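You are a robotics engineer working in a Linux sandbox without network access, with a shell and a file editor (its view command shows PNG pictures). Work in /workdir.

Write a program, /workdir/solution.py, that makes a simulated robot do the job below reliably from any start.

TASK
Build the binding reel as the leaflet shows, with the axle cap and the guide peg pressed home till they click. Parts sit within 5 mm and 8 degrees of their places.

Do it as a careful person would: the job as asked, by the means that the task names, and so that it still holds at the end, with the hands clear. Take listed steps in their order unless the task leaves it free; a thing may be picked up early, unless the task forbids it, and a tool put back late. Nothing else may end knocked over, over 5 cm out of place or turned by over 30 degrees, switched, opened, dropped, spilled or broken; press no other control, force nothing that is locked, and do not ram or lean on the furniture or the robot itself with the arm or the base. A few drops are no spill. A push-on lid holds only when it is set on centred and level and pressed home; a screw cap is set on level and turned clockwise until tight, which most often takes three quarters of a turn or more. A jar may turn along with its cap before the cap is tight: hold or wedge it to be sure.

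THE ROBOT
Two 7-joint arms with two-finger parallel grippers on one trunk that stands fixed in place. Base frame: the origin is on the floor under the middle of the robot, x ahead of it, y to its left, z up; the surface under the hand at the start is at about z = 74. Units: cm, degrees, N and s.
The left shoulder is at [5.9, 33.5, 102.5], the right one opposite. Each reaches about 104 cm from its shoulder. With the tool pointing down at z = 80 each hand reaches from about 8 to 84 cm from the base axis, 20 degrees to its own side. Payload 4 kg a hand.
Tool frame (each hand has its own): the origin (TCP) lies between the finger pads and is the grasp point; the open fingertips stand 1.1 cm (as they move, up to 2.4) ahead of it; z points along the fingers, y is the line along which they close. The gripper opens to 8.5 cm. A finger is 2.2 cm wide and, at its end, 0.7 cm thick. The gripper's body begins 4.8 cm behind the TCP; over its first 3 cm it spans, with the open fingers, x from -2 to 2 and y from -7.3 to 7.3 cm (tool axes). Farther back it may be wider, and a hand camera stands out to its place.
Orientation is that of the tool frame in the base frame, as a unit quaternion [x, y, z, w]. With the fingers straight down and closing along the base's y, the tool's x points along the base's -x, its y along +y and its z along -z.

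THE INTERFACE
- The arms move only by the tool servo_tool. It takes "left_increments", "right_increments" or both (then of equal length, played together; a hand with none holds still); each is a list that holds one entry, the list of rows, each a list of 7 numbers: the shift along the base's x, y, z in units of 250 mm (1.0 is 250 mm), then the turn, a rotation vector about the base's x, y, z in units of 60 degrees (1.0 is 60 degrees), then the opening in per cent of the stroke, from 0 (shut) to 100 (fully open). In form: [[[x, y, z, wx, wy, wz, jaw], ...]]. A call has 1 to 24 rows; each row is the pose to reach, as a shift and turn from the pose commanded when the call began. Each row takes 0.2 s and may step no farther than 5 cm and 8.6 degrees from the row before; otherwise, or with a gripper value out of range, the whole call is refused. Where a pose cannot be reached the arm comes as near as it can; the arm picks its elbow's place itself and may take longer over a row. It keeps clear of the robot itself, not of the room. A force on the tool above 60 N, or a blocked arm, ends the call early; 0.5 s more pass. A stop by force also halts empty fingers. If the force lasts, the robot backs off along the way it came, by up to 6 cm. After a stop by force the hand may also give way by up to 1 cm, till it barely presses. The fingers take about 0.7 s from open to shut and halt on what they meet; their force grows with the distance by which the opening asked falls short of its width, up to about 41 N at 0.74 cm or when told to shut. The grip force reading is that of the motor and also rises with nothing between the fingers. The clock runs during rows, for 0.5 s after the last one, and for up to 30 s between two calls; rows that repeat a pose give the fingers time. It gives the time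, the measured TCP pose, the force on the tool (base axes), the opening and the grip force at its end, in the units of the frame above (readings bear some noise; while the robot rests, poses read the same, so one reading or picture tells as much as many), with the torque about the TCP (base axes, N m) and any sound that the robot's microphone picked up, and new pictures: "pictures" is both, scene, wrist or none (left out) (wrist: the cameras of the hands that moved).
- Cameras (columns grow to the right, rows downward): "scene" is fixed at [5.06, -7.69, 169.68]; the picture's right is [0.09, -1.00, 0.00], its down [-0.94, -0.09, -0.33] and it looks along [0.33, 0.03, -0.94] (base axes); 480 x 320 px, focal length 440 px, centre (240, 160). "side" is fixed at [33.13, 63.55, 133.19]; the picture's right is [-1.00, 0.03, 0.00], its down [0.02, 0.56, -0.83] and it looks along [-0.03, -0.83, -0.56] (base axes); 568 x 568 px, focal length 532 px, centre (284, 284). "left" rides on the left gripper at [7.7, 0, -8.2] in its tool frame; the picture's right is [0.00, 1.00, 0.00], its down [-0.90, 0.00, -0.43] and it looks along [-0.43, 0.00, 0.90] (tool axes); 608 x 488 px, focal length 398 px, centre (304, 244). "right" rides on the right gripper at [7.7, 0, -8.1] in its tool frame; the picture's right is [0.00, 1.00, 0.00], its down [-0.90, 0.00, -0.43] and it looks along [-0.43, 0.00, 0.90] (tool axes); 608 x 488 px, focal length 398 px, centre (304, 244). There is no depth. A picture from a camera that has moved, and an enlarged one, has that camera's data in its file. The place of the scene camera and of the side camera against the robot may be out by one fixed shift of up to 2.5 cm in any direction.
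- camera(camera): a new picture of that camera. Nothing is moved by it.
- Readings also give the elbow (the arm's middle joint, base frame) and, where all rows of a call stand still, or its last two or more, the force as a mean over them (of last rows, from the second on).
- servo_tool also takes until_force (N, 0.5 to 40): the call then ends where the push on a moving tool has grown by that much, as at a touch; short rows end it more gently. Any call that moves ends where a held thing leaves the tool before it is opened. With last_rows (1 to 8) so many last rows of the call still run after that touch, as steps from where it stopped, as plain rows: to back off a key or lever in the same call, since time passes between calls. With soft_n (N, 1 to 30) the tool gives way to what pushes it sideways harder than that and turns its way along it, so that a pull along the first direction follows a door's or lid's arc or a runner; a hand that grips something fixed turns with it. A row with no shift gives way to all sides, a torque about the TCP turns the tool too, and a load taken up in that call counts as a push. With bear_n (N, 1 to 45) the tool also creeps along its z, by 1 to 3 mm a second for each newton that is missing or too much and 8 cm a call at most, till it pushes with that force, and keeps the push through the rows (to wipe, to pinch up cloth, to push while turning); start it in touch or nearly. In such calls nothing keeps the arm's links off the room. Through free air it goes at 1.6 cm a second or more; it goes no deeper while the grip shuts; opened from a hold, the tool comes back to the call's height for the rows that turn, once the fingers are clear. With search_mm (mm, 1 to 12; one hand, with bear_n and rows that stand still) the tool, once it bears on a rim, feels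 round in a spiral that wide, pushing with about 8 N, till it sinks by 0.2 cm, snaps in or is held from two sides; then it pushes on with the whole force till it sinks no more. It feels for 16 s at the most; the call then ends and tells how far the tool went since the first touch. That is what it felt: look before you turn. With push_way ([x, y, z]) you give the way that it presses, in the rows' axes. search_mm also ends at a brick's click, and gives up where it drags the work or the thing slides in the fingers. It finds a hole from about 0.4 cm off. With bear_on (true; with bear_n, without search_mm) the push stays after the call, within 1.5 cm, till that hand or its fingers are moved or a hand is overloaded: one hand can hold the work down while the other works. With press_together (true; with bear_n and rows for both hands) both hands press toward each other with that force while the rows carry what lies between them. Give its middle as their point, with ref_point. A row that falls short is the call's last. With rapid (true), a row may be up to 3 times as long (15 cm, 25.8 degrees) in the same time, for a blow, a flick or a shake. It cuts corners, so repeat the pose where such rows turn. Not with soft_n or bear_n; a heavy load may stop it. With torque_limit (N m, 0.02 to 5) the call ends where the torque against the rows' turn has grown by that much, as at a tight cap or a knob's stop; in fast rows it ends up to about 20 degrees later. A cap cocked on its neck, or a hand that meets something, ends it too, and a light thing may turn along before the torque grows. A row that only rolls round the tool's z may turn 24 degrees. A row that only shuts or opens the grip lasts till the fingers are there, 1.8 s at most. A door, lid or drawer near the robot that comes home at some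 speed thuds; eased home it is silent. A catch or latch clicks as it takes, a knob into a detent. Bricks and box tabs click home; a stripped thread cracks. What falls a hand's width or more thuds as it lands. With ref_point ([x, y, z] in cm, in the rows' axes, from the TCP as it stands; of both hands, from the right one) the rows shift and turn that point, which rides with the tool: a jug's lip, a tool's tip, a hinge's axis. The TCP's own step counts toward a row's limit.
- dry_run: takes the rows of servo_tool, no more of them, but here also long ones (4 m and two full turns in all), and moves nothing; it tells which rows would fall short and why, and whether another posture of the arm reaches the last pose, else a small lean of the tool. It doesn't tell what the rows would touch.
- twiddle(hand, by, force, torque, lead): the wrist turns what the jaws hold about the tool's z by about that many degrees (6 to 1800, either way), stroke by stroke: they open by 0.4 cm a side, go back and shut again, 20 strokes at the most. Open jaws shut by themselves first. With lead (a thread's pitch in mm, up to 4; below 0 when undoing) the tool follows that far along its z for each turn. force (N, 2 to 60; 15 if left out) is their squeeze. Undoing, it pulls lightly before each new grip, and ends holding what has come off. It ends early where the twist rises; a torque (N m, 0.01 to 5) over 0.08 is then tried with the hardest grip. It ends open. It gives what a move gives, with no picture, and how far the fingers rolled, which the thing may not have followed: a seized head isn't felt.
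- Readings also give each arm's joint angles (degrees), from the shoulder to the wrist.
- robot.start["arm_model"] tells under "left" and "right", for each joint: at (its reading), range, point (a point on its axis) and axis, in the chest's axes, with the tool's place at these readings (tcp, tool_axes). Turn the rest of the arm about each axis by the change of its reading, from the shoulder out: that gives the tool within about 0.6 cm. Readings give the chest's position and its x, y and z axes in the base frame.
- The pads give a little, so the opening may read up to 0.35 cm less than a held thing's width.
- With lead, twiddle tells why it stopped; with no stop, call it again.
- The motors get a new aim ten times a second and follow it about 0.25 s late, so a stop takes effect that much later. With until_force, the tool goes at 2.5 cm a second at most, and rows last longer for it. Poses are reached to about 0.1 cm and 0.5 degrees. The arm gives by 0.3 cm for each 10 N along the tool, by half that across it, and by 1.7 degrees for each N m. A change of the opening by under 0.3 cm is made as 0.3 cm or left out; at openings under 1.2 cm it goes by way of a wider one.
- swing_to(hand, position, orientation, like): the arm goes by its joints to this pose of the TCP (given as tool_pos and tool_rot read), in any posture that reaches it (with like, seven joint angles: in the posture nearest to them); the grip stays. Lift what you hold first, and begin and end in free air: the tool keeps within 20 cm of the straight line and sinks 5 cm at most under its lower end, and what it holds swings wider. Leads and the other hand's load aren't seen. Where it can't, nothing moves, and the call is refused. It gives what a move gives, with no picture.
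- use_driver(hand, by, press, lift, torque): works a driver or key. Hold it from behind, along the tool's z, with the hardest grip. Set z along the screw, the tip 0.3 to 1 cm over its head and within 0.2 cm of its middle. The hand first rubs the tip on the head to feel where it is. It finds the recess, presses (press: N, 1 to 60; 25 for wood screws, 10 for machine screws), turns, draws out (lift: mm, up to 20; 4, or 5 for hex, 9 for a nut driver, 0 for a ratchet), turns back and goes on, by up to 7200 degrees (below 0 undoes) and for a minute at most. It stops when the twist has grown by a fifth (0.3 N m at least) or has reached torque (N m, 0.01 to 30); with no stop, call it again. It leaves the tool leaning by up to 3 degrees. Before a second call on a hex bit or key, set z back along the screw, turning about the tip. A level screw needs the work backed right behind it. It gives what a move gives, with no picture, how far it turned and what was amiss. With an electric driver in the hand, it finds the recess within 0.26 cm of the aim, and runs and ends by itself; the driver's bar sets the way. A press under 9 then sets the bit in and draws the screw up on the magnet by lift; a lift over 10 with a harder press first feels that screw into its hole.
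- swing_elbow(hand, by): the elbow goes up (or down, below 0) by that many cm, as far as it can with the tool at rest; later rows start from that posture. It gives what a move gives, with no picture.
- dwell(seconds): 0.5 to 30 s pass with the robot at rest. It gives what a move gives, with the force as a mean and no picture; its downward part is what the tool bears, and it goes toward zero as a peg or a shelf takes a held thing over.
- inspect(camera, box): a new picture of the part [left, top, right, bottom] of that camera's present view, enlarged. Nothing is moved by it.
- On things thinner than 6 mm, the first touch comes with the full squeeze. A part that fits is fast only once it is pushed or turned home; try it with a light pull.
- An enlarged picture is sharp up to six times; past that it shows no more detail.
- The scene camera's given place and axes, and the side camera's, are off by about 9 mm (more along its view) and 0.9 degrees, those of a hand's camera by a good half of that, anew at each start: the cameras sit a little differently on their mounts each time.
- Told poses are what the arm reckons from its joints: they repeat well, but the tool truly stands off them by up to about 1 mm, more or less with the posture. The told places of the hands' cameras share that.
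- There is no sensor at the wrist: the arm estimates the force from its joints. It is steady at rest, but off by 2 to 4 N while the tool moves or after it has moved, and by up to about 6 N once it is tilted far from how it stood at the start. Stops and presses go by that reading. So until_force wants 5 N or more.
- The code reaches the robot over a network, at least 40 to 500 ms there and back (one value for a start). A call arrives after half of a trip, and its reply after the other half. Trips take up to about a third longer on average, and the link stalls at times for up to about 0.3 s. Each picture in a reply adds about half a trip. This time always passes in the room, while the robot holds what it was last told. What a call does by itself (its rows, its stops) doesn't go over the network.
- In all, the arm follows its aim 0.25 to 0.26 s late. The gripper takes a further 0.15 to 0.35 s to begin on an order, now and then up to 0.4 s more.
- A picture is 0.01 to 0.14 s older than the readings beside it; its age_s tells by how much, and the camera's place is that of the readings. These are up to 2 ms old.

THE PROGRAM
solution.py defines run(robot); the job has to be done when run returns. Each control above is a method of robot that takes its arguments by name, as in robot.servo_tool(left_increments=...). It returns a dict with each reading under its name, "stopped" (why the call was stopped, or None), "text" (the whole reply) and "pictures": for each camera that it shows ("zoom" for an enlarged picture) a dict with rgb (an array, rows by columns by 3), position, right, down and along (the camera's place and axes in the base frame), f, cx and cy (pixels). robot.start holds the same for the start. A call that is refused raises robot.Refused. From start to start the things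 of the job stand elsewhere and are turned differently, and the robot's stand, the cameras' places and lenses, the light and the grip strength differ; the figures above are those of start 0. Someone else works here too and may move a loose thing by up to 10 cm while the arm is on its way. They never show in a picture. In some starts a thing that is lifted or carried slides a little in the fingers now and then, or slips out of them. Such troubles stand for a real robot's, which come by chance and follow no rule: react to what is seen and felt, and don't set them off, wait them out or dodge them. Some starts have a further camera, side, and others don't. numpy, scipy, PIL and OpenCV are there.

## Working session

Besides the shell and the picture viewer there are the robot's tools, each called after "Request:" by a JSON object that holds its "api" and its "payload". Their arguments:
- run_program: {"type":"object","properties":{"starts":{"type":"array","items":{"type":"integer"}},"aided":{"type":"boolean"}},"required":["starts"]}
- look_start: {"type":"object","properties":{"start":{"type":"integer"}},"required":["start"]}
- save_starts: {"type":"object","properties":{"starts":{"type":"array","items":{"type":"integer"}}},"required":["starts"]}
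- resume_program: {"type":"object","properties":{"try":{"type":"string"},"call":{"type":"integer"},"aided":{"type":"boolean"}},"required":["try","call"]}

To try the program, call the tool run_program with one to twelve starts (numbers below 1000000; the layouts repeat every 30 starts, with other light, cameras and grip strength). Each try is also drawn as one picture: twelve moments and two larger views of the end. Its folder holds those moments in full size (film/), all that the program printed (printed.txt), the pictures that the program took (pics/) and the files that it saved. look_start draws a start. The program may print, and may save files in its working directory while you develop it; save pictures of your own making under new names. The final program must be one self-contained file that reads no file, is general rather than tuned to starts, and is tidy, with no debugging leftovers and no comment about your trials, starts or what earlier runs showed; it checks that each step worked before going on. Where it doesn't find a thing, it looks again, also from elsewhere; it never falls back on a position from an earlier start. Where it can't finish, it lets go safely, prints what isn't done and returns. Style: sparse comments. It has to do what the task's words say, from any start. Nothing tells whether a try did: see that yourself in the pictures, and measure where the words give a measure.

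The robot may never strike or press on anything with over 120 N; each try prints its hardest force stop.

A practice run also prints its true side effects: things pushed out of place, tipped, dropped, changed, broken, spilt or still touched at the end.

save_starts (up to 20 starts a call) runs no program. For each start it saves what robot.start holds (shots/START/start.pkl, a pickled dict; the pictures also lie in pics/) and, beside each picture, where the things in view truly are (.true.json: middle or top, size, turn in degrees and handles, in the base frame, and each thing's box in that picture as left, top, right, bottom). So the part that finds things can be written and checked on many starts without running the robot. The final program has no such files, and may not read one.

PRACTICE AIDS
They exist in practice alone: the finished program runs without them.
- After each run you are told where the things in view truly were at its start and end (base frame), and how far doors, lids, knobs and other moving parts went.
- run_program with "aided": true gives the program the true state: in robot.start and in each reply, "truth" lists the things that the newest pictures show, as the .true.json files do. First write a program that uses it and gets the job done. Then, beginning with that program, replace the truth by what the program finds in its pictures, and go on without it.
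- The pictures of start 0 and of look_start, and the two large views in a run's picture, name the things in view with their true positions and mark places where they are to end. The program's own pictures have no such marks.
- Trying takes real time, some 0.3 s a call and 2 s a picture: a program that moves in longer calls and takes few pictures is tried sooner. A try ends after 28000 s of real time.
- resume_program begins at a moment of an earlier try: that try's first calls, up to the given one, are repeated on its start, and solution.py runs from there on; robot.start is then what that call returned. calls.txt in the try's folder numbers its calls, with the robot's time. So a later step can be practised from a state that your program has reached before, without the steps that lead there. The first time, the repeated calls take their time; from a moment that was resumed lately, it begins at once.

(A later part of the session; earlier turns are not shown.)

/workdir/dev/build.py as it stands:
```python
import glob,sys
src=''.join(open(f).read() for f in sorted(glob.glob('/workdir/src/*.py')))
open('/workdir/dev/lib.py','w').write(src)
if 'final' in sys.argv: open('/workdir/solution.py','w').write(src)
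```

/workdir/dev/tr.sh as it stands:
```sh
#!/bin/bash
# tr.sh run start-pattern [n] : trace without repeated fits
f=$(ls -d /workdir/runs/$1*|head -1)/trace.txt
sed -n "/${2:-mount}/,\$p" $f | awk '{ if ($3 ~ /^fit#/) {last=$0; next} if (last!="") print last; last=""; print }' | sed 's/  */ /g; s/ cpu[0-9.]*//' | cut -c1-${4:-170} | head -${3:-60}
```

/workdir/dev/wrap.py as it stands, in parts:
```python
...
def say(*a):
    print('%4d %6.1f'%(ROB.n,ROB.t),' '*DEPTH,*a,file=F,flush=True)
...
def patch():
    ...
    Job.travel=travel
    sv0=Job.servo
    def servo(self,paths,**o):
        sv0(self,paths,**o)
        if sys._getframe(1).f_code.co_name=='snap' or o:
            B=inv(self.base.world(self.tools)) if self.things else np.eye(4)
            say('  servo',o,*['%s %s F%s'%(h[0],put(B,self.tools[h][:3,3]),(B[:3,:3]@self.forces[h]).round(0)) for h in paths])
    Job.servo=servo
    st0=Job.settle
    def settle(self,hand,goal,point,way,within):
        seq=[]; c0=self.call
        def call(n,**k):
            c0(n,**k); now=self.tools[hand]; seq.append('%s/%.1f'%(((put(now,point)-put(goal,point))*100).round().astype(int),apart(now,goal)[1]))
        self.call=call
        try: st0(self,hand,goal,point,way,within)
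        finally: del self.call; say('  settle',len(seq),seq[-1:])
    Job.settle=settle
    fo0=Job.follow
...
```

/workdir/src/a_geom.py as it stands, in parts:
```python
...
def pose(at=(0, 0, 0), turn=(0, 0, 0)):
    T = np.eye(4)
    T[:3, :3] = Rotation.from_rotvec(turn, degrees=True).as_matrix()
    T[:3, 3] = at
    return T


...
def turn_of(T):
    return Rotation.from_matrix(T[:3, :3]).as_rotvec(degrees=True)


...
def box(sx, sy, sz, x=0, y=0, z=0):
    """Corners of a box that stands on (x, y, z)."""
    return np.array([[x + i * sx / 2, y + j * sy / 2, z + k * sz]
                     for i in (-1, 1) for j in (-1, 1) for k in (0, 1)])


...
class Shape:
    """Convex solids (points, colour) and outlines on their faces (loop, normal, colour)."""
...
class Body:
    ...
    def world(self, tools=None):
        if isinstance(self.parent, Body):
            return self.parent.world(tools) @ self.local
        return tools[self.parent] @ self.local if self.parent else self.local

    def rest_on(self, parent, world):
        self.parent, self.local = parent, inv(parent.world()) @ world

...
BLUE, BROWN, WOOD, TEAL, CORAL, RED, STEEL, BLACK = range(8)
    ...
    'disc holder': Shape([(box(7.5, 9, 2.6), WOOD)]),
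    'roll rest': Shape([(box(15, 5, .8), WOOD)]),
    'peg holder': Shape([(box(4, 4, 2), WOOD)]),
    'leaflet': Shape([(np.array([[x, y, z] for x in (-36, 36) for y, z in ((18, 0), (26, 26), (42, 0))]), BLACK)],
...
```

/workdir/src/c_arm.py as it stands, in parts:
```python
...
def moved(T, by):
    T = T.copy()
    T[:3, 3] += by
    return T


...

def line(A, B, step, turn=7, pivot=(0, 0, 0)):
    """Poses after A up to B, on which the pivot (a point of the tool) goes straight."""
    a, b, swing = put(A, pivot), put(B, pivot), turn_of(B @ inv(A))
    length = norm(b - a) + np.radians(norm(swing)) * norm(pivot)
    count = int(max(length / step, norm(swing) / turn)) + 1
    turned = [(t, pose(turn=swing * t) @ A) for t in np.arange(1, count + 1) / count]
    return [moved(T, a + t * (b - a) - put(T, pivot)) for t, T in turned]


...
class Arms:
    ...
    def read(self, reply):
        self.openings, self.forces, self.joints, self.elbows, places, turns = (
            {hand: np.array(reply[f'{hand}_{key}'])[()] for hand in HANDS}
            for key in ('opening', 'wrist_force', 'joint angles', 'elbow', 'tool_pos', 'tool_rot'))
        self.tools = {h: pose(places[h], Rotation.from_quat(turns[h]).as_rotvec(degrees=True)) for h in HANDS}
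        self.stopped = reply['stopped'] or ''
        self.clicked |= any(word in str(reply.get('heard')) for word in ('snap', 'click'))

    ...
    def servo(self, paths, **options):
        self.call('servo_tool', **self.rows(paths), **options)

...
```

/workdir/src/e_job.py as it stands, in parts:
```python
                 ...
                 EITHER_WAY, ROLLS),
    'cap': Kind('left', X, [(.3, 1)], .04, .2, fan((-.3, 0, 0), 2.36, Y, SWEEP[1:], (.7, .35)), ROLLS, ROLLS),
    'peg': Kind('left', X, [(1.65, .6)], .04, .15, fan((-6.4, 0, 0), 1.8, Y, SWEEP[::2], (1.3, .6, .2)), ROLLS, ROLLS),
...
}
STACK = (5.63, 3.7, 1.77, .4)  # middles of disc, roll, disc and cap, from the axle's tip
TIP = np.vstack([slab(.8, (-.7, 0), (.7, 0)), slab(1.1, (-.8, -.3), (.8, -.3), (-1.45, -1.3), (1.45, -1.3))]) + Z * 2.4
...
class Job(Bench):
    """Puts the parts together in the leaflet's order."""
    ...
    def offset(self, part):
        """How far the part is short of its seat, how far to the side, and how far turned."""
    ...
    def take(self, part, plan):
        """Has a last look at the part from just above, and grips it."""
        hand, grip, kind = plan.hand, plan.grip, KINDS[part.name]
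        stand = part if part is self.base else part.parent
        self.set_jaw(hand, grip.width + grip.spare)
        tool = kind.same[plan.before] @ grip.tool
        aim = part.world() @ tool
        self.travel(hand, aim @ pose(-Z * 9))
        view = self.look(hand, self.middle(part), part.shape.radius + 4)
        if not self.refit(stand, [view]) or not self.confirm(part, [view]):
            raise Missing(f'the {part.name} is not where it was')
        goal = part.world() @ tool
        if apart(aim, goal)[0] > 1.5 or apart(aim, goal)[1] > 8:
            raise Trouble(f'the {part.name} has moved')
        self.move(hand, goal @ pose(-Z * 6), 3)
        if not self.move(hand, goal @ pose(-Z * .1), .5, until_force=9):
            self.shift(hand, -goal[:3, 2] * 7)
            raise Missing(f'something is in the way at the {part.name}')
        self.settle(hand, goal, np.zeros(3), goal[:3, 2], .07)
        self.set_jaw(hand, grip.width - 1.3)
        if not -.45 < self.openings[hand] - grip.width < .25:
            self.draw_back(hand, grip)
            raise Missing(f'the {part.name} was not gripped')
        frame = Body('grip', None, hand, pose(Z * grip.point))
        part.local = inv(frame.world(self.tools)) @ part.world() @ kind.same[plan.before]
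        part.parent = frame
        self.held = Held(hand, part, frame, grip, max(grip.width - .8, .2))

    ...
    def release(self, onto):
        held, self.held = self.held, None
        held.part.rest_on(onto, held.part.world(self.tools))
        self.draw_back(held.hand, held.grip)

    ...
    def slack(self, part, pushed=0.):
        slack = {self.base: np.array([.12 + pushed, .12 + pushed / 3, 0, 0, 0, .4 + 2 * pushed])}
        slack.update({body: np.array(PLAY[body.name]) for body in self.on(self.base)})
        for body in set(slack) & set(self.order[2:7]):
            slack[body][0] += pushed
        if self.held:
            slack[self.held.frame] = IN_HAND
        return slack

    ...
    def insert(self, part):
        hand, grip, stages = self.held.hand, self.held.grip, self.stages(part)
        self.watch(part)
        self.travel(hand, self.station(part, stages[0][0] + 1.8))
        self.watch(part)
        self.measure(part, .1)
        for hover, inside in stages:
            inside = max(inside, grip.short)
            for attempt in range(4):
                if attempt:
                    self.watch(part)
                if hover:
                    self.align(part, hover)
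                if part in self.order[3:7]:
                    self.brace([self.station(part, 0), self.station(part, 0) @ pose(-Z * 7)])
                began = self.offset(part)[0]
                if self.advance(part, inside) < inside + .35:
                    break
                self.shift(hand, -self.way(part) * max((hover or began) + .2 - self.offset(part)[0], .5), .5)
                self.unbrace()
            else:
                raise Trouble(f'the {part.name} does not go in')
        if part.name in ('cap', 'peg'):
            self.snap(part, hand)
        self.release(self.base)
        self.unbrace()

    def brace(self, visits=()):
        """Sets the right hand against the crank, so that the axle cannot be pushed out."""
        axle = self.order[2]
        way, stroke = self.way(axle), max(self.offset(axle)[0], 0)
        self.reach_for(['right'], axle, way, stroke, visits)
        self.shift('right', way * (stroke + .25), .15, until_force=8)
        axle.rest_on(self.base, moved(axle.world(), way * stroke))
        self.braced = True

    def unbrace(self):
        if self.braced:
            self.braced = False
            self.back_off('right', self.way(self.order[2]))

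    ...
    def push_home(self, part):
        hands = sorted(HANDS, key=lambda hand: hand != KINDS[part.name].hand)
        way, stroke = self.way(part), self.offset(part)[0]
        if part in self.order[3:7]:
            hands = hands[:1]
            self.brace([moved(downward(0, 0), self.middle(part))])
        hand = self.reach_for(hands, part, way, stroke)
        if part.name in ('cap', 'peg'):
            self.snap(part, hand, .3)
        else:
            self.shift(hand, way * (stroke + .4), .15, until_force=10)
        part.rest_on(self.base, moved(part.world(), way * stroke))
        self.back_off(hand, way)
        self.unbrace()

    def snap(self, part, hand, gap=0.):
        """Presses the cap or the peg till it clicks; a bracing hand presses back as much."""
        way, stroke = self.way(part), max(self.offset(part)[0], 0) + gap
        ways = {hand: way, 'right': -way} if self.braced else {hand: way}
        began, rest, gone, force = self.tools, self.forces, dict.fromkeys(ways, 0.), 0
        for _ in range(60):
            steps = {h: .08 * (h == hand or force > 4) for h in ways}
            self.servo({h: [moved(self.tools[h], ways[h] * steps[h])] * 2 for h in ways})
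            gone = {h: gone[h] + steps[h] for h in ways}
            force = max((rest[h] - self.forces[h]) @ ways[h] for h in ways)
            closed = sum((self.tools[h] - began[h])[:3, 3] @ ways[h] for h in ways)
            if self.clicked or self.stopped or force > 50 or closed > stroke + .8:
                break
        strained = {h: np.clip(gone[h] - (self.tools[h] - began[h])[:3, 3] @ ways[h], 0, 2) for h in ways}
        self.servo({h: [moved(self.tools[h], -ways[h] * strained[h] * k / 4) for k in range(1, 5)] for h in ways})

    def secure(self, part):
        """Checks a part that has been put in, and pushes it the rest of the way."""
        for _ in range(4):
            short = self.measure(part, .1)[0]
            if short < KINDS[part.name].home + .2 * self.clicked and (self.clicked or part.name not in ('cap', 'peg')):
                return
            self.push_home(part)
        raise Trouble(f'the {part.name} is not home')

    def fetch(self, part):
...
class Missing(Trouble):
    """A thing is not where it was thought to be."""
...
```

```bash
cd /workdir; python3 - <<'EOF'
import re
def sub(f,a,b):
    s=open(f).read(); assert s.count(a)==1,(f,a,s.count(a)); open(f,'w').write(s.replace(a,b))
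sub('src/a_geom.py',"""    'roll rest': Shape([(box(15, 5, .8), WOOD)]),
""","""    'roll rest': Shape([(box(15, 5, .8), WOOD)] + [(box(2.8, .62, .3, x, side * y, .8), WOOD)
                                                   for x, y in ((-4, 1.95), (4, 1.23)) for side in (-1, 1)]),
""")
sub('src/e_job.py',"SWEEP[1:], (.7, .35))","SWEEP[1:], (.7, .5, .3))")
s=open('src/e_job.py').read()
a=s.index("    def snap(self"); b=s.index("    def secure(self")
s=s[:a]+'''    def snap(self, part, hand, gap=0.):
        """Presses the cap or the peg straight on till it clicks; a bracing hand presses back as much."""
        way, stroke = self.way(part), max(self.offset(part)[0], 0) + gap
        ways = {hand: way, 'right': -way} if self.braced else {hand: way}
        began, rest, aims, force = self.tools, self.forces, dict(self.tools), 0
        for _ in range(45):
            goals = {}
            for h, push in ways.items():
                now = self.tools[h]
                ahead = (now - began[h])[:3, 3] @ push + .18 * (h == hand or force > 4)
                goals[h] = between(now, moved(began[h], push * ahead), .75)
                aims[h] = likewise(aims[h], now, goals[h])
            self.servo({h: [goal] * 2 for h, goal in goals.items()})
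            force = max((rest[h] - self.forces[h]) @ ways[h] for h in ways)
            closed = sum((self.tools[h] - began[h])[:3, 3] @ ways[h] for h in ways)
            if self.clicked or self.stopped or force > 48 or closed > stroke + .45:
                break
        if not self.stopped:
            slack = {h: likewise(self.tools[h], aims[h], self.tools[h]) for h in ways}
            self.servo({h: [between(self.tools[h], slack[h], k / 4) for k in range(1, 5)] for h in ways})

    def assume(self, part, short):
        part.rest_on(self.base, moved(part.world(), self.way(part) * (self.offset(part)[0] - short)))

'''+s[b:]
open('src/e_job.py','w').write(s)
sub('src/c_arm.py','''def line(A, B''','''def between(A, B, share):
    return moved(pose(turn=turn_of(B @ inv(A)) * share) @ moved(A, -A[:3, 3]), (A + (B - A) * share)[:3, 3])


def likewise(T, A, B):
    """T shifted and turned as much as B is from A."""
    return moved(pose(turn=turn_of(B @ inv(A))) @ moved(T, -T[:3, 3]), (T + B - A)[:3, 3])


def line(A, B''')
sub('src/e_job.py','''        self.release(self.base)
        self.unbrace()
''','''        self.release(self.base)
        if part.name in ('cap', 'peg'):
            self.assume(part, 0 if self.clicked else .4)
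        self.unbrace()
''')
sub('src/e_job.py','''        part.rest_on(self.base, moved(part.world(), way * stroke))
        self.back_off''','''        self.assume(part, 0)
        self.back_off''')
sub('src/e_job.py','''        axle.rest_on(self.base, moved(axle.world(), way * stroke))
''','''        self.assume(axle, 0)
''')
sub('src/e_job.py',"set(self.order[2:7]):","set(self.order[2:]):")
sub('src/e_job.py',"(5.63, 3.7, 1.77, .4)","(5.63, 3.7, 1.77, .25)")
sub('src/e_job.py',"""            raise Missing(f'the {part.name} was not gripped')""","""            raise Missing(f'the {part.name} was not gripped')""")
sub('dev/wrap.py',"    st0=Job.settle\n","""    sj0=Job.set_jaw
    def set_jaw(self,hand,o):
        c=abs(self.jaws[hand]-o)>.05; sj0(self,hand,o)
        if c and self.openings[hand]>o+.3: say('  jaw',hand,'%.2f -> %.2f'%(o,self.openings[hand]))
    Job.set_jaw=set_jaw
    st0=Job.settle
""")
EOF
python3 dev/build.py; (time python3 dev/mock.py 1 0) 2>&1 | tail -6; grep "plan cap" /tmp/mock1.txt
```

```text
1 board [45. 11.] done 8 t 271 real 23
0 board [37. -6.] done 8 t 288 real 23

real	0m46.675s
user	0m59.070s
sys	0m0.104s
 224  209.0    plan cap P[-16.   -7.5   2. ] lean180 cam-0 . (0 0.78 3.35) -> plan(left c0.5 w2.4) cpu0.7
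```

Request:
{"api": "run_program", "payload": {"starts": [0,2,3,5,6,7,16,8]}}

```text
start 0: the program ran to its end; ended at 480 s after 427 calls; force stops 0; side effects: none; picture: runs/024_start0/film.png
truly, at the start (base frame, cm): reel base middle [41.6, -2.7, 76.1], turned -179.0 degrees; reel upright middle [44.8, -25.1, 80.8], turned -93.0 degrees; reel upright middle [44.6, -30.7, 80.8], turned -93.0 degrees; crank axle middle [28.8, -25.7, 79.0], turned -90.0 degrees; reel disc middle [46.7, 17.1, 79.6], turned 7.0 degrees; reel disc middle [46.5, 13.1, 79.6], turned 7.0 degrees; coral binding roll middle [30.7, 18.8, 78.3], turned 65.0 degrees; axle cap middle [30.4, 10.8, 76.8], turned 166.0 degrees; guide peg middle [27.9, -1.1, 79.0], turned -93.0 degrees; disc holder middle [46.6, 15.1, 76.1], turned -93.0 degrees; roll rest middle [30.6, 14.8, 75.3], turned -93.0 degrees; upright holder middle [44.7, -27.9, 75.6], turned -93.0 degrees; binding reel leaflet middle [68.1, 4.9, 87.3], turned -87.0 degrees; axle rest middle [28.8, -24.2, 78.0], turned -93.0 degrees; blue project board middle [37.2, -5.5, 74.4], turned -93.0 degrees; peg holder middle [27.9, -1.1, 75.8], turned -93.0 degrees
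truly, at the end (base frame, cm): reel base middle [42.2, -6.8, 76.1], turned -92.0 degrees; reel upright middle [42.1, -8.8, 81.0], turned -92.0 degrees; reel upright middle [41.9, -14.3, 81.0], turned -92.0 degrees; crank axle middle [42.1, -10.5, 82.7], turned 89.0 degrees; reel disc middle [42.3, -4.0, 84.5], turned -1.0 degrees; reel disc middle [42.2, -7.8, 84.5], turned 177.0 degrees; coral binding roll middle [42.2, -5.9, 84.5], turned 177.0 degrees; axle cap middle [42.4, -2.6, 84.5], turned 2.0 degrees; guide peg middle [36.5, -2.2, 79.6], turned -92.0 degrees; upright holder middle [44.7, -27.9, 75.6], turned -93.0 degrees; axle rest middle [28.8, -24.2, 78.0], turned -93.0 degrees; roll rest middle [30.6, 14.8, 75.3], turned -93.0 degrees; disc holder middle [46.6, 15.1, 76.1], turned -93.0 degrees; peg holder middle [27.9, -1.1, 75.8], turned -93.0 degrees; blue project board middle [37.2, -5.5, 74.4], turned -93.0 degrees; binding reel leaflet middle [68.1, 4.9, 87.3], turned -87.0 degrees
calls 427 t 480 real 936 cpu 52 done 8

start 2: the program ran to its end; ended at 542 s after 493 calls; force stops 0; side effects: none; picture: runs/024_start2/film.png
truly, at the start (base frame, cm): reel base middle [51.1, 0.7, 76.1], turned -89.0 degrees; reel upright middle [54.9, -17.5, 80.8], turned -89.0 degrees; reel upright middle [54.9, -23.1, 80.8], turned -89.0 degrees; crank axle middle [38.9, -19.0, 79.0], turned -88.0 degrees; reel disc middle [54.3, 24.7, 79.6], turned 3.0 degrees; reel disc middle [54.3, 20.7, 79.6], turned 3.0 degrees; coral binding roll middle [38.3, 25.5, 78.3], turned 65.0 degrees; axle cap middle [38.4, 17.5, 76.8], turned 170.0 degrees; guide peg middle [36.5, 5.5, 79.0], turned -89.0 degrees; disc holder middle [54.3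, 22.7, 76.1], turned -89.0 degrees; roll rest middle [38.3, 21.5, 75.3], turned -89.0 degrees; axle rest middle [38.9, -17.5, 78.0], turned -89.0 degrees; upright holder middle [54.9, -20.3, 75.6], turned -89.0 degrees; blue project board middle [46.1, 1.6, 74.4], turned -89.0 degrees; peg holder middle [36.5, 5.5, 75.8], turned -89.0 degrees
truly, at the end (base frame, cm): reel base middle [51.1, 0.7, 76.1], turned -89.0 degrees; reel upright middle [51.2, -1.3, 81.0], turned -89.0 degrees; reel upright middle [51.2, -6.6, 81.0], turned -89.0 degrees; crank axle middle [51.2, -2.9, 82.7], turned 164.0 degrees; reel disc middle [51.0, 3.4, 84.5], turned 176.0 degrees; reel disc middle [51.1, -0.4, 84.5], turned -179.0 degrees; coral binding roll middle [51.1, 1.5, 84.5], turned 180.0 degrees; axle cap middle [51.0, 5.1, 84.5], turned 168.0 degrees; guide peg middle [45.3, 5.1, 79.6], turned -89.0 degrees; axle rest middle [38.9, -17.5, 78.0], turned -89.0 degrees; roll rest middle [38.4, 21.5, 75.3], turned -89.0 degrees; disc holder middle [54.3, 22.8, 76.1], turned -89.0 degrees; upright holder middle [54.9, -20.3, 75.6], turned -89.0 degrees; peg holder middle [36.5, 5.5, 75.8], turned -89.0 degrees; blue project board middle [46.1, 1.6, 74.4], turned -89.0 degrees
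calls 493 t 542 real 1121 cpu 53 done 8

start 3: the program ran to its end; ended at 539 s after 395 calls; force stops 0; side effects: none; picture: runs/024_start3/film.png
truly, at the start (base frame, cm): reel base middle [47.4, -2.8, 76.1], turned -92.0 degrees; reel upright middle [50.2, -21.2, 80.8], turned -92.0 degrees; reel upright middle [50.0, -26.8, 80.8], turned -92.0 degrees; crank axle middle [34.2, -21.9, 79.0], turned -91.0 degrees; reel disc middle [51.8, 21.0, 79.6], turned 0.0 degrees; reel disc middle [51.6, 17.0, 79.6], turned 0.0 degrees; coral binding roll middle [35.8, 22.6, 78.3], turned 62.0 degrees; axle cap middle [35.5, 14.6, 76.8], turned 167.0 degrees; guide peg middle [33.1, 2.7, 79.0], turned -92.0 degrees; upright holder middle [50.1, -24.0, 75.6], turned -92.0 degrees; disc holder middle [51.7, 19.0, 76.1], turned -92.0 degrees; axle rest middle [34.2, -20.4, 78.0], turned -92.0 degrees; roll rest middle [35.7, 18.6, 75.3], turned -92.0 degrees; binding reel leaflet middle [71.6, 10.5, 87.3], turned -90.0 degrees; blue project board middle [42.4, -1.6, 74.4], turned -92.0 degrees; peg holder middle [33.1, 2.7, 75.8], turned -92.0 degrees
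truly, at the end (base frame, cm): reel base middle [47.4, -2.8, 76.1], turned -92.0 degrees; reel upright middle [47.3, -4.8, 81.0], turned -92.0 degrees; reel upright middle [47.1, -10.3, 81.0], turned -92.0 degrees; crank axle middle [47.3, -6.6, 82.7], turned 61.0 degrees; reel disc middle [47.5, -0.1, 84.5], turned -2.0 degrees; reel disc middle [47.4, -3.9, 84.5], turned 175.0 degrees; coral binding roll middle [47.4, -2.0, 84.5], turned 178.0 degrees; axle cap middle [47.5, 1.3, 84.5], turned 161.0 degrees; guide peg middle [41.8, 1.8, 79.7], turned -77.0 degrees; axle rest middle [34.2, -20.4, 78.0], turned -92.0 degrees; roll rest middle [35.7, 18.6, 75.3], turned -92.0 degrees; upright holder middle [50.1, -24.0, 75.6], turned -92.0 degrees; disc holder middle [51.7, 19.0, 76.1], turned -92.0 degrees; peg holder middle [33.1, 2.7, 75.8], turned -92.0 degrees; blue project board middle [42.4, -1.6, 74.4], turned -92.0 degrees; binding reel leaflet middle [71.6, 10.5, 87.3], turned -90.0 degrees
calls 395 t 539 real 938 cpu 54 done 8

start 5: the program ran to its end; ended at 313 s after 259 calls; force stops 0; side effects: none; picture: runs/024_start5/film.png
truly, at the start (base frame, cm): reel base middle [57.0, -2.8, 76.1], turned -92.0 degrees; reel upright middle [60.0, -21.1, 80.8], turned -92.0 degrees; reel upright middle [59.8, -26.7, 80.8], turned -92.0 degrees; crank axle middle [44.0, -22.0, 79.0], turned -90.0 degrees; reel disc middle [61.3, 21.0, 79.6], turned 1.0 degrees; reel disc middle [61.2, 17.0, 79.6], turned 1.0 degrees; coral binding roll middle [45.3, 22.5, 78.3], turned 62.0 degrees; axle cap middle [45.1, 14.5, 76.8], turned 167.0 degrees; guide peg middle [42.7, 2.6, 79.0], turned -92.0 degrees; axle rest middle [44.0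, -20.5, 78.0], turned -92.0 degrees; upright holder middle [59.9, -23.9, 75.6], turned -92.0 degrees; roll rest middle [45.2, 18.5, 75.3], turned -92.0 degrees; disc holder middle [61.2, 19.0, 76.1], turned -92.0 degrees; blue project board middle [52.1, -1.7, 74.4], turned -92.0 degrees; peg holder middle [42.7, 2.6, 75.8], turned -92.0 degrees; binding reel leaflet middle [82.0, -3.9, 87.3], turned -89.0 degrees
truly, at the end (base frame, cm): reel base middle [57.0, -2.8, 76.1], turned -92.0 degrees; reel upright middle [57.0, -4.9, 81.0], turned -92.0 degrees; reel upright middle [56.8, -10.4, 81.0], turned -92.0 degrees; crank axle middle [57.0, -6.8, 82.7], turned -174.0 degrees; reel disc middle [61.3, 21.0, 79.7], turned 176.0 degrees; reel disc middle [61.3, 17.0, 79.7], turned -1.0 degrees; coral binding roll middle [45.3, 22.5, 78.3], turned 62.0 degrees; axle cap middle [45.1, 14.5, 76.8], turned 167.0 degrees; guide peg middle [42.7, 2.6, 79.0], turned -92.0 degrees; disc holder middle [61.2, 19.0, 76.1], turned -92.0 degrees; roll rest middle [45.2, 18.5, 75.3], turned -92.0 degrees; axle rest middle [44.0, -20.5, 78.0], turned -92.0 degrees; blue project board middle [52.1, -1.7, 74.4], turned -92.0 degrees; peg holder middle [42.7, 2.6, 75.8], turned -92.0 degrees; upright holder middle [59.9, -23.9, 75.6], turned -92.0 degrees; binding reel leaflet middle [82.0, -3.9, 87.3], turned -89.0 degrees
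Not done: the disc slipped from the fingers
calls 259 t 312 real 489 cpu 29 done 3

start 6: the program ran to its end; ended at 96 s after 48 calls; force stops 0; side effects: none; picture: runs/024_start6/film.png
truly, at the start (base frame, cm): reel base middle [58.1, -15.2, 76.1], turned -90.0 degrees; reel upright middle [61.7, -33.3, 80.8], turned -90.0 degrees; reel upright middle [61.7, -38.9, 80.8], turned -90.0 degrees; crank axle middle [45.7, -34.7, 79.0], turned -88.0 degrees; reel disc middle [61.5, 8.9, 79.6], turned 3.0 degrees; reel disc middle [61.5, 4.9, 79.6], turned 3.0 degrees; coral binding roll middle [45.5, 9.8, 78.3], turned 64.0 degrees; axle cap middle [45.5, 1.8, 76.8], turned 169.0 degrees; guide peg middle [43.6, -10.2, 79.0], turned -90.0 degrees; axle rest middle [45.7, -33.2, 78.0], turned -90.0 degrees; roll rest middle [45.5, 5.8, 75.3], turned -90.0 degrees; disc holder middle [61.5, 6.9, 76.1], turned -90.0 degrees; upright holder middle [61.7, -36.1, 75.6], turned -90.0 degrees; blue project board middle [53.1, -14.2, 74.4], turned -90.0 degrees; peg holder middle [43.6, -10.2, 75.8], turned -90.0 degrees; binding reel leaflet middle [82.7, -8.4, 87.3], turned -97.0 degrees
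truly, at the end (base frame, cm): reel base middle [58.1, -15.2, 76.1], turned -90.0 degrees; reel upright middle [62.3, -31.6, 80.8], turned -56.0 degrees; reel upright middle [65.4, -36.2, 80.8], turned -56.0 degrees; crank axle middle [45.7, -34.7, 79.0], turned -88.0 degrees; reel disc middle [61.5, 8.9, 79.6], turned 3.0 degrees; reel disc middle [61.5, 4.9, 79.6], turned 3.0 degrees; coral binding roll middle [45.5, 9.8, 78.3], turned 64.0 degrees; axle cap middle [45.5, 1.8, 76.8], turned 169.0 degrees; guide peg middle [43.6, -10.2, 79.0], turned -90.0 degrees; upright holder middle [63.4, -33.2, 75.6], turned -56.0 degrees; blue project board middle [53.1, -14.2, 74.4], turned -90.0 degrees; axle rest middle [45.7, -33.2, 78.0], turned -90.0 degrees; peg holder middle [43.6, -10.2, 75.8], turned -90.0 degrees; binding reel leaflet middle [82.7, -8.4, 87.3], turned -97.0 degrees; roll rest middle [45.5, 5.8, 75.3], turned -90.0 degrees; disc holder middle [61.5, 6.9, 76.1], turned -90.0 degrees
Not done: the upright slipped from the fingers
calls 48 t 96 real 106 cpu 14 done 0

start 7: the program ran to its end; ended at 499 s after 434 calls; force stops 0; side effects: none; picture: runs/024_start7/film.png
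truly, at the start (base frame, cm): reel base middle [61.7, -6.2, 76.1], turned -87.0 degrees; reel upright middle [66.1, -24.2, 80.8], turned -87.0 degrees; reel upright middle [66.4, -29.8, 80.8], turned -87.0 degrees; crank axle middle [50.2, -26.4, 79.0], turned -86.0 degrees; reel disc middle [63.9, 17.9, 79.6], turned 6.0 degrees; reel disc middle [64.1, 13.9, 79.6], turned 5.0 degrees; coral binding roll middle [47.9, 18.1, 78.3], turned 67.0 degrees; axle cap middle [48.3, 10.1, 76.8], turned 172.0 degrees; guide peg middle [46.9, -2.0, 79.0], turned -87.0 degrees; axle rest middle [50.1, -24.9, 78.0], turned -87.0 degrees; roll rest middle [48.1, 14.1, 75.3], turned -87.0 degrees; upright holder middle [66.3, -27.0, 75.6], turned -87.0 degrees; peg holder middle [46.9, -2.0, 75.8], turned -87.0 degrees; blue project board middle [56.6, -5.5, 74.4], turned -87.0 degrees; disc holder middle [64.0, 15.9, 76.1], turned -87.0 degrees
truly, at the end (base frame, cm): reel base middle [61.7, -6.3, 76.1], turned -87.0 degrees; reel upright middle [61.8, -8.3, 81.0], turned -87.0 degrees; reel upright middle [62.1, -13.7, 81.0], turned -87.0 degrees; crank axle middle [61.8, -10.1, 82.7], turned 9.0 degrees; reel disc middle [61.4, -3.6, 84.5], turned -178.0 degrees; reel disc middle [61.7, -7.4, 84.5], turned -177.0 degrees; coral binding roll middle [61.5, -5.5, 84.5], turned -178.0 degrees; axle cap middle [61.3, -2.2, 84.5], turned -177.0 degrees; guide peg middle [55.6, -2.1, 79.6], turned -87.0 degrees; axle rest middle [50.1, -24.9, 78.0], turned -87.0 degrees; roll rest middle [48.1, 14.1, 75.3], turned -87.0 degrees; disc holder middle [64.0, 15.9, 76.1], turned -87.0 degrees; upright holder middle [66.3, -27.0, 75.6], turned -87.0 degrees; peg holder middle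 [46.9, -2.0, 75.8], turned -87.0 degrees; blue project board middle [56.6, -5.5, 74.4], turned -87.0 degrees
calls 434 t 498 real 1001 cpu 52 done 8

start 16: the program ran to its end; ended at 699 s after 626 calls; force stops 0; side effects: none; picture: runs/024_start16/film.png
truly, at the start (base frame, cm): reel base middle [54.0, -5.3, 76.1], turned 101.0 degrees; reel upright middle [55.6, -26.9, 80.8], turned -90.0 degrees; reel upright middle [55.7, -32.5, 80.8], turned -90.0 degrees; crank axle middle [39.7, -28.3, 79.0], turned -87.0 degrees; reel disc middle [55.5, 15.3, 79.6], turned 6.0 degrees; reel disc middle [55.5, 11.3, 79.6], turned 6.0 degrees; coral binding roll middle [39.5, 16.2, 78.3], turned 59.0 degrees; axle cap middle [39.5, 8.2, 76.8], turned 169.0 degrees; guide peg middle [37.6, -3.8, 79.0], turned -90.0 degrees; axle rest middle [39.6, -26.8, 78.0], turned -90.0 degrees; upright holder middle [55.7, -29.7, 75.6], turned -90.0 degrees; roll rest middle [39.5, 12.2, 75.3], turned -90.0 degrees; disc holder middle [55.5, 13.3, 76.1], turned -90.0 degrees; blue project board middle [47.1, -7.7, 74.4], turned -90.0 degrees; peg holder middle [37.6, -3.8, 75.8], turned -90.0 degrees; binding reel leaflet middle [78.5, -9.0, 87.3], turned -102.0 degrees
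truly, at the end (base frame, cm): reel base middle [52.0, -8.7, 76.1], turned -90.0 degrees; reel upright middle [52.0, -10.7, 81.0], turned -90.0 degrees; reel upright middle [52.0, -16.2, 81.0], turned -90.0 degrees; crank axle middle [52.1, -12.4, 82.7], turned 97.0 degrees; reel disc middle [52.0, -5.8, 84.5], turned -180.0 degrees; reel disc middle [52.1, -9.6, 84.5], turned -180.0 degrees; coral binding roll middle [52.0, -7.7, 84.5], turned -180.0 degrees; axle cap middle [52.0, -4.5, 84.5], turned 1.0 degrees; guide peg middle [46.2, -4.2, 79.6], turned -74.0 degrees; axle rest middle [39.6, -26.8, 78.0], turned -90.0 degrees; roll rest middle [39.5, 12.2, 75.3], turned -90.0 degrees; disc holder middle [55.5, 13.3, 76.1], turned -90.0 degrees; upright holder middle [55.6, -29.7, 75.6], turned -90.0 degrees; peg holder middle [37.6, -3.8, 75.8], turned -90.0 degrees; blue project board middle [47.1, -7.7, 74.4], turned -90.0 degrees
calls 626 t 699 real 1494 cpu 68 done 8

start 8: the program ran to its end; ended at 463 s after 413 calls; force stops 0; side effects: none; picture: runs/024_start8/film.png
truly, at the start (base frame, cm): reel base middle [46.8, -3.2, 76.1], turned -93.0 degrees; reel upright middle [49.2, -21.6, 80.8], turned -93.0 degrees; reel upright middle [48.9, -27.1, 80.8], turned -93.0 degrees; crank axle middle [33.2, -21.9, 79.0], turned -92.0 degrees; reel disc middle [51.7, 20.6, 79.6], turned -1.0 degrees; reel disc middle [51.5, 16.6, 79.6], turned -1.0 degrees; coral binding roll middle [35.8, 22.5, 78.3], turned 60.0 degrees; axle cap middle [35.3, 14.5, 76.8], turned 165.0 degrees; guide peg middle [32.6, 2.7, 79.0], turned -93.0 degrees; disc holder middle [51.6, 18.6, 76.1], turned -93.0 degrees; upright holder middle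 [49.1, -24.3, 75.6], turned -93.0 degrees; roll rest middle [35.5, 18.5, 75.3], turned -93.0 degrees; axle rest middle [33.3, -20.4, 78.0], turned -93.0 degrees; binding reel leaflet middle [72.7, -10.3, 87.3], turned -92.0 degrees; peg holder middle [32.6, 2.7, 75.8], turned -93.0 degrees; blue project board middle [41.9, -1.9, 74.4], turned -93.0 degrees
truly, at the end (base frame, cm): reel base middle [46.8, -3.2, 76.1], turned -93.0 degrees; reel upright middle [46.7, -5.2, 81.0], turned -93.0 degrees; reel upright middle [46.4, -10.7, 81.0], turned -93.0 degrees; crank axle middle [46.6, -7.1, 82.7], turned 69.0 degrees; reel disc middle [47.0, -0.5, 84.5], turned -3.0 degrees; reel disc middle [46.8, -4.3, 84.5], turned -3.0 degrees; coral binding roll middle [46.9, -2.4, 84.5], turned 176.0 degrees; axle cap middle [47.1, 0.8, 84.5], turned -3.0 degrees; guide peg middle [41.3, 1.6, 79.7], turned -94.0 degrees; axle rest middle [33.3, -20.4, 78.0], turned -93.0 degrees; roll rest middle [35.5, 18.5, 75.3], turned -93.0 degrees; upright holder middle [49.1, -24.3, 75.6], turned -93.0 degrees; disc holder middle [51.6, 18.6, 76.1], turned -93.0 degrees; peg holder middle [32.6, 2.7, 75.8], turned -93.0 degrees; blue project board middle [41.9, -1.9, 74.4], turned -93.0 degrees
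calls 413 t 463 real 787 cpu 50 done 8
```

```bash
cd /workdir; dev/tr.sh 024_start6 "mount upright" 40 230; echo; dev/tr.sh 024_start5 "mount disc" 30 230; for s in 0 2 3 7 8 16; do echo == $s; grep -E "mount|heard|stop:|!!|push_home|regard|park" runs/024_start$s/trace.txt | grep -v -- "->" | awk '{printf "%s:%s %s %s; ", $1,$3,$4,($3=="stop:"?$5" "$6" "$7" "$12" "$13:"")}'; echo; done
```

```text
 36 71.0 mount upright
 36 71.0 set_base
 36 71.0 fetch upright
 36 71.0 plan upright P[19.3 8.5 0.4] lean180 cam0 . (0 1.12 4.05) -> plan(right c0.0 w5.0)
 36 71.0 take upright plan(right c0.0 w5.0)
 40 85.1 travel right P[19.3 8.5 18.8] lean0 cam-180 j [-10 40 -18 71 12 71 83] elbow y -24 5s
 41 85.1 fit#24 upright:1.00/33 upright:0.96/18 upright:0.98/21 | 
 41 85.1 refit upright holder . -> True
 41 85.1 fit#25 upright:0.93/18 upright:1.00/33 | 
 43 90.3 servo {'until_force': 9} r [18.36 3.5 9.8 ] F[ 0. -0. -0.]
 44 91.3 settle 1 ['[-2 1 0]/0.3']
 45 92.7 jaw right 3.70 -> 5.02
 45 92.7 insert upright
 45 92.7 watch upright
 47 95.8 stop: stopped in row 7 (right hand): the held thing left the tool; the commanded pose is now the measured one
 47 95.8 !! Missing the upright slipped from the fingers
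 47 95.8 follow failed: from [ -9.5 45.5 -16.4 78.4 13.9 58.1 80.9] to P[ 3. 4.9 14. ] lean0 cam180 [17. 40. 0. 78. 0. 62. 73.] at P[11.2 6.8 13.4] lean0 cam180 [ -1.6 41.5 -17.1 78.8 13. 61.7 72.6] other P[-30.1 -7.8 29.1] lean0 
 48 95.8 dry {'stopped': None, 'every row is in reach': '', 'pictures': {}} every row is in reach
 48 95.8 travel right P[ 3. 4.9 14. ] lean0 cam180 j [ -2 42 -17 79 13 62 73] elbow y -20 3s

 224 272.5 mount disc
 224 272.5 fetch disc
 224 272.5 plan disc P[-19.1 8.5 4.9] lean180 cam-0 . (0 3.15 8.10) -> plan(left c0.0 w0.6)
 224 272.5 take disc plan(left c0.0 w0.6)
 228 281.2 travel left P[-19.1 8.5 19.4] lean0 cam90 j [ 13 41 -6 66 4 73 -16] elbow y 29 6s
 229 281.2 fit#53 disc ho:0.98/31 disc:0.97/22 disc:0.97/30 | 
 229 281.2 refit disc holder . -> True
 229 281.2 fit#54 disc:0.99/27 disc ho:0.98/31 | 
 231 286.2 servo {'until_force': 9} l [-19.96 3.45 10.49] F[-2. 1. -1.]
 233 288.4 settle 2 ['[ 4 1 -3]/0.3']
 234 289.8 jaw left -0.66 -> 0.60
 234 289.8 insert disc
 234 289.8 watch disc
 235 289.8 dry: right hand would fall short: row 12 (row 12: joint 6, 7 at its end (1 is at the shoulder); short by 0.2 cm and 10.0 degrees; another posture
 236 289.8 dry: right hand would fall short: row 12 (row 12: joint 6, 7 at its end (1 is at the shoulder); short by 0.2 cm and 10.0 degrees; another posture
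 237 289.8 dry: right hand would fall short: row 12 (row 12: joint 6, 7 at its end (1 is at the shoulder); short by 0.2 cm and 10.0 degrees; another posture
 238 289.8 dry: right hand would fall short: row 10 (row 10: joint 6, 7 at its end (1 is at the shoulder); short by 0.2 cm and 10.0 degrees; another posture
 239 289.8 dry: right hand would fall short: row 10 (row 10: joint 6, 7 at its end (1 is at the shoulder); short by 0.2 cm and 10.0 degrees; another posture
 240 289.8 dry: right hand would fall short: row 10 (row 10: joint 6, 7 at its end (1 is at the shoulder); short by 0.2 cm and 10.0 degrees; another posture
 241 289.8 dry: right hand would fall short: row 10 (row 10: joint 6, 7 at its end (1 is at the shoulder); short by 0.2 cm and 10.0 degrees; another posture
 242 289.8 dry: right hand would fall short: row 10 (row 10: joint 6, 7 at its end (1 is at the shoulder); short by 0.2 cm and 10.0 degrees; another posture
 243 289.8 dry: right hand would fall short: row 10 (row 10: joint 6, 7 at its end (1 is at the shoulder); short by 0.2 cm and 10.0 degrees; another posture
 244 289.8 dry: right hand would fall short: row 11 (row 11: joint 6, 7 at its end (1 is at the shoulder); short by 0.2 cm and 10.0 degrees; another posture
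 245 289.8 dry: right hand would fall short: row 11 (row 11: joint 6, 7 at its end (1 is at the shoulder); short by 0.2 cm and 10.0 degrees; another posture
 246 289.8 dry: right hand would fall short: row 11, 12 (row 11: joint 6, 7 at its end (1 is at the shoulder); short by 0.2 cm and 14.0 degrees; another pos
 247 289.8 dry: right hand would fall short: row 7 (row 7: joint 7 at its end (1 is at the shoulder); short by 0.0 cm and 8.0 degrees; another posture of th
 248 289.8 dry: right hand would fall short: row 7 (row 7: joint 7 at its end (1 is at the shoulder); short by 0.0 cm and 8.0 degrees; another posture of th
 249 289.8 dry: right hand would fall short: row 7 (row 7: joint 7 at its end (1 is at the shoulder); short by 0.0 cm and 9.0 degrees; another posture of th
 250 289.8 dry: right hand would fall short: row 7 (row 7: joint 7 at its end (1 is at the shoulder); short by 0.0 cm and 9.0 degrees; another posture of th
 258 312.4 stop: stopped in row 5 (left hand): the held thing left the tool; the commanded pose is now the measured one
== 0
26:park left ; 41:park right ; 44:mount upright ; 107:mount upright ; 149:mount axle ; 193:push_home axle ; 204:mount disc ; 238:mount roll ; 266:regard right ; 277:mount disc ; 313:mount cap ; 365:heard: snap ; 371:mount peg ; 417:heard: snap ; 422:park left ; 424:park right ; 
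== 2
18:park left ; 33:park right ; 36:mount upright ; 87:mount upright ; 109:mount axle ; 122:park left ; 136:park right ; 209:push_home axle ; 222:park left ; 237:park right ; 248:mount disc ; 287:mount roll ; 324:mount disc ; 366:mount cap ; 430:heard: snap ; 436:mount peg ; 483:heard: snap ; 488:park left ; 490:park right ; 
== 3
18:park left ; 33:park right ; 36:mount upright ; 70:mount upright ; 93:mount axle ; 159:push_home axle ; 169:push_home axle ; 176:mount disc ; 214:mount roll ; 239:regard right ; 248:mount disc ; 279:mount cap ; 337:heard: snap ; 343:mount peg ; 385:heard: snap ; 390:park left ; 392:park right ; 
== 7
18:park left ; 33:park right ; 36:mount upright ; 61:mount upright ; 86:mount axle ; 97:park left ; 109:park right ; 182:push_home axle ; 192:mount disc ; 231:mount roll ; 265:mount disc ; 303:mount cap ; 386:heard: snap ; 392:mount peg ; 424:heard: snap ; 429:park left ; 431:park right ; 
== 8
18:park left ; 33:park right ; 36:mount upright ; 88:mount upright ; 111:mount axle ; 186:push_home axle ; 196:mount disc ; 236:mount roll ; 268:mount disc ; 303:mount cap ; 354:heard: snap ; 360:mount peg ; 391:stop: stopped in row 10 on the; 403:heard: snap ; 408:park left ; 410:park right ; 
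== 16
18:park left ; 33:park right ; 36:mount upright ; 57:park left ; 100:mount upright ; 127:regard left ; 137:mount axle ; 150:park left ; 175:park right ; 245:push_home axle ; 255:mount disc ; 313:mount roll ; 345:mount disc ; 378:mount cap ; 448:regard right ; 506:push_home cap ; 532:heard: snap ; 537:mount peg ; 576:stop: stopped in row 10 on the; 601:stop: stopped in row 10 on the; 616:heard: snap ; 621:park left ; 623:park right ; 
```

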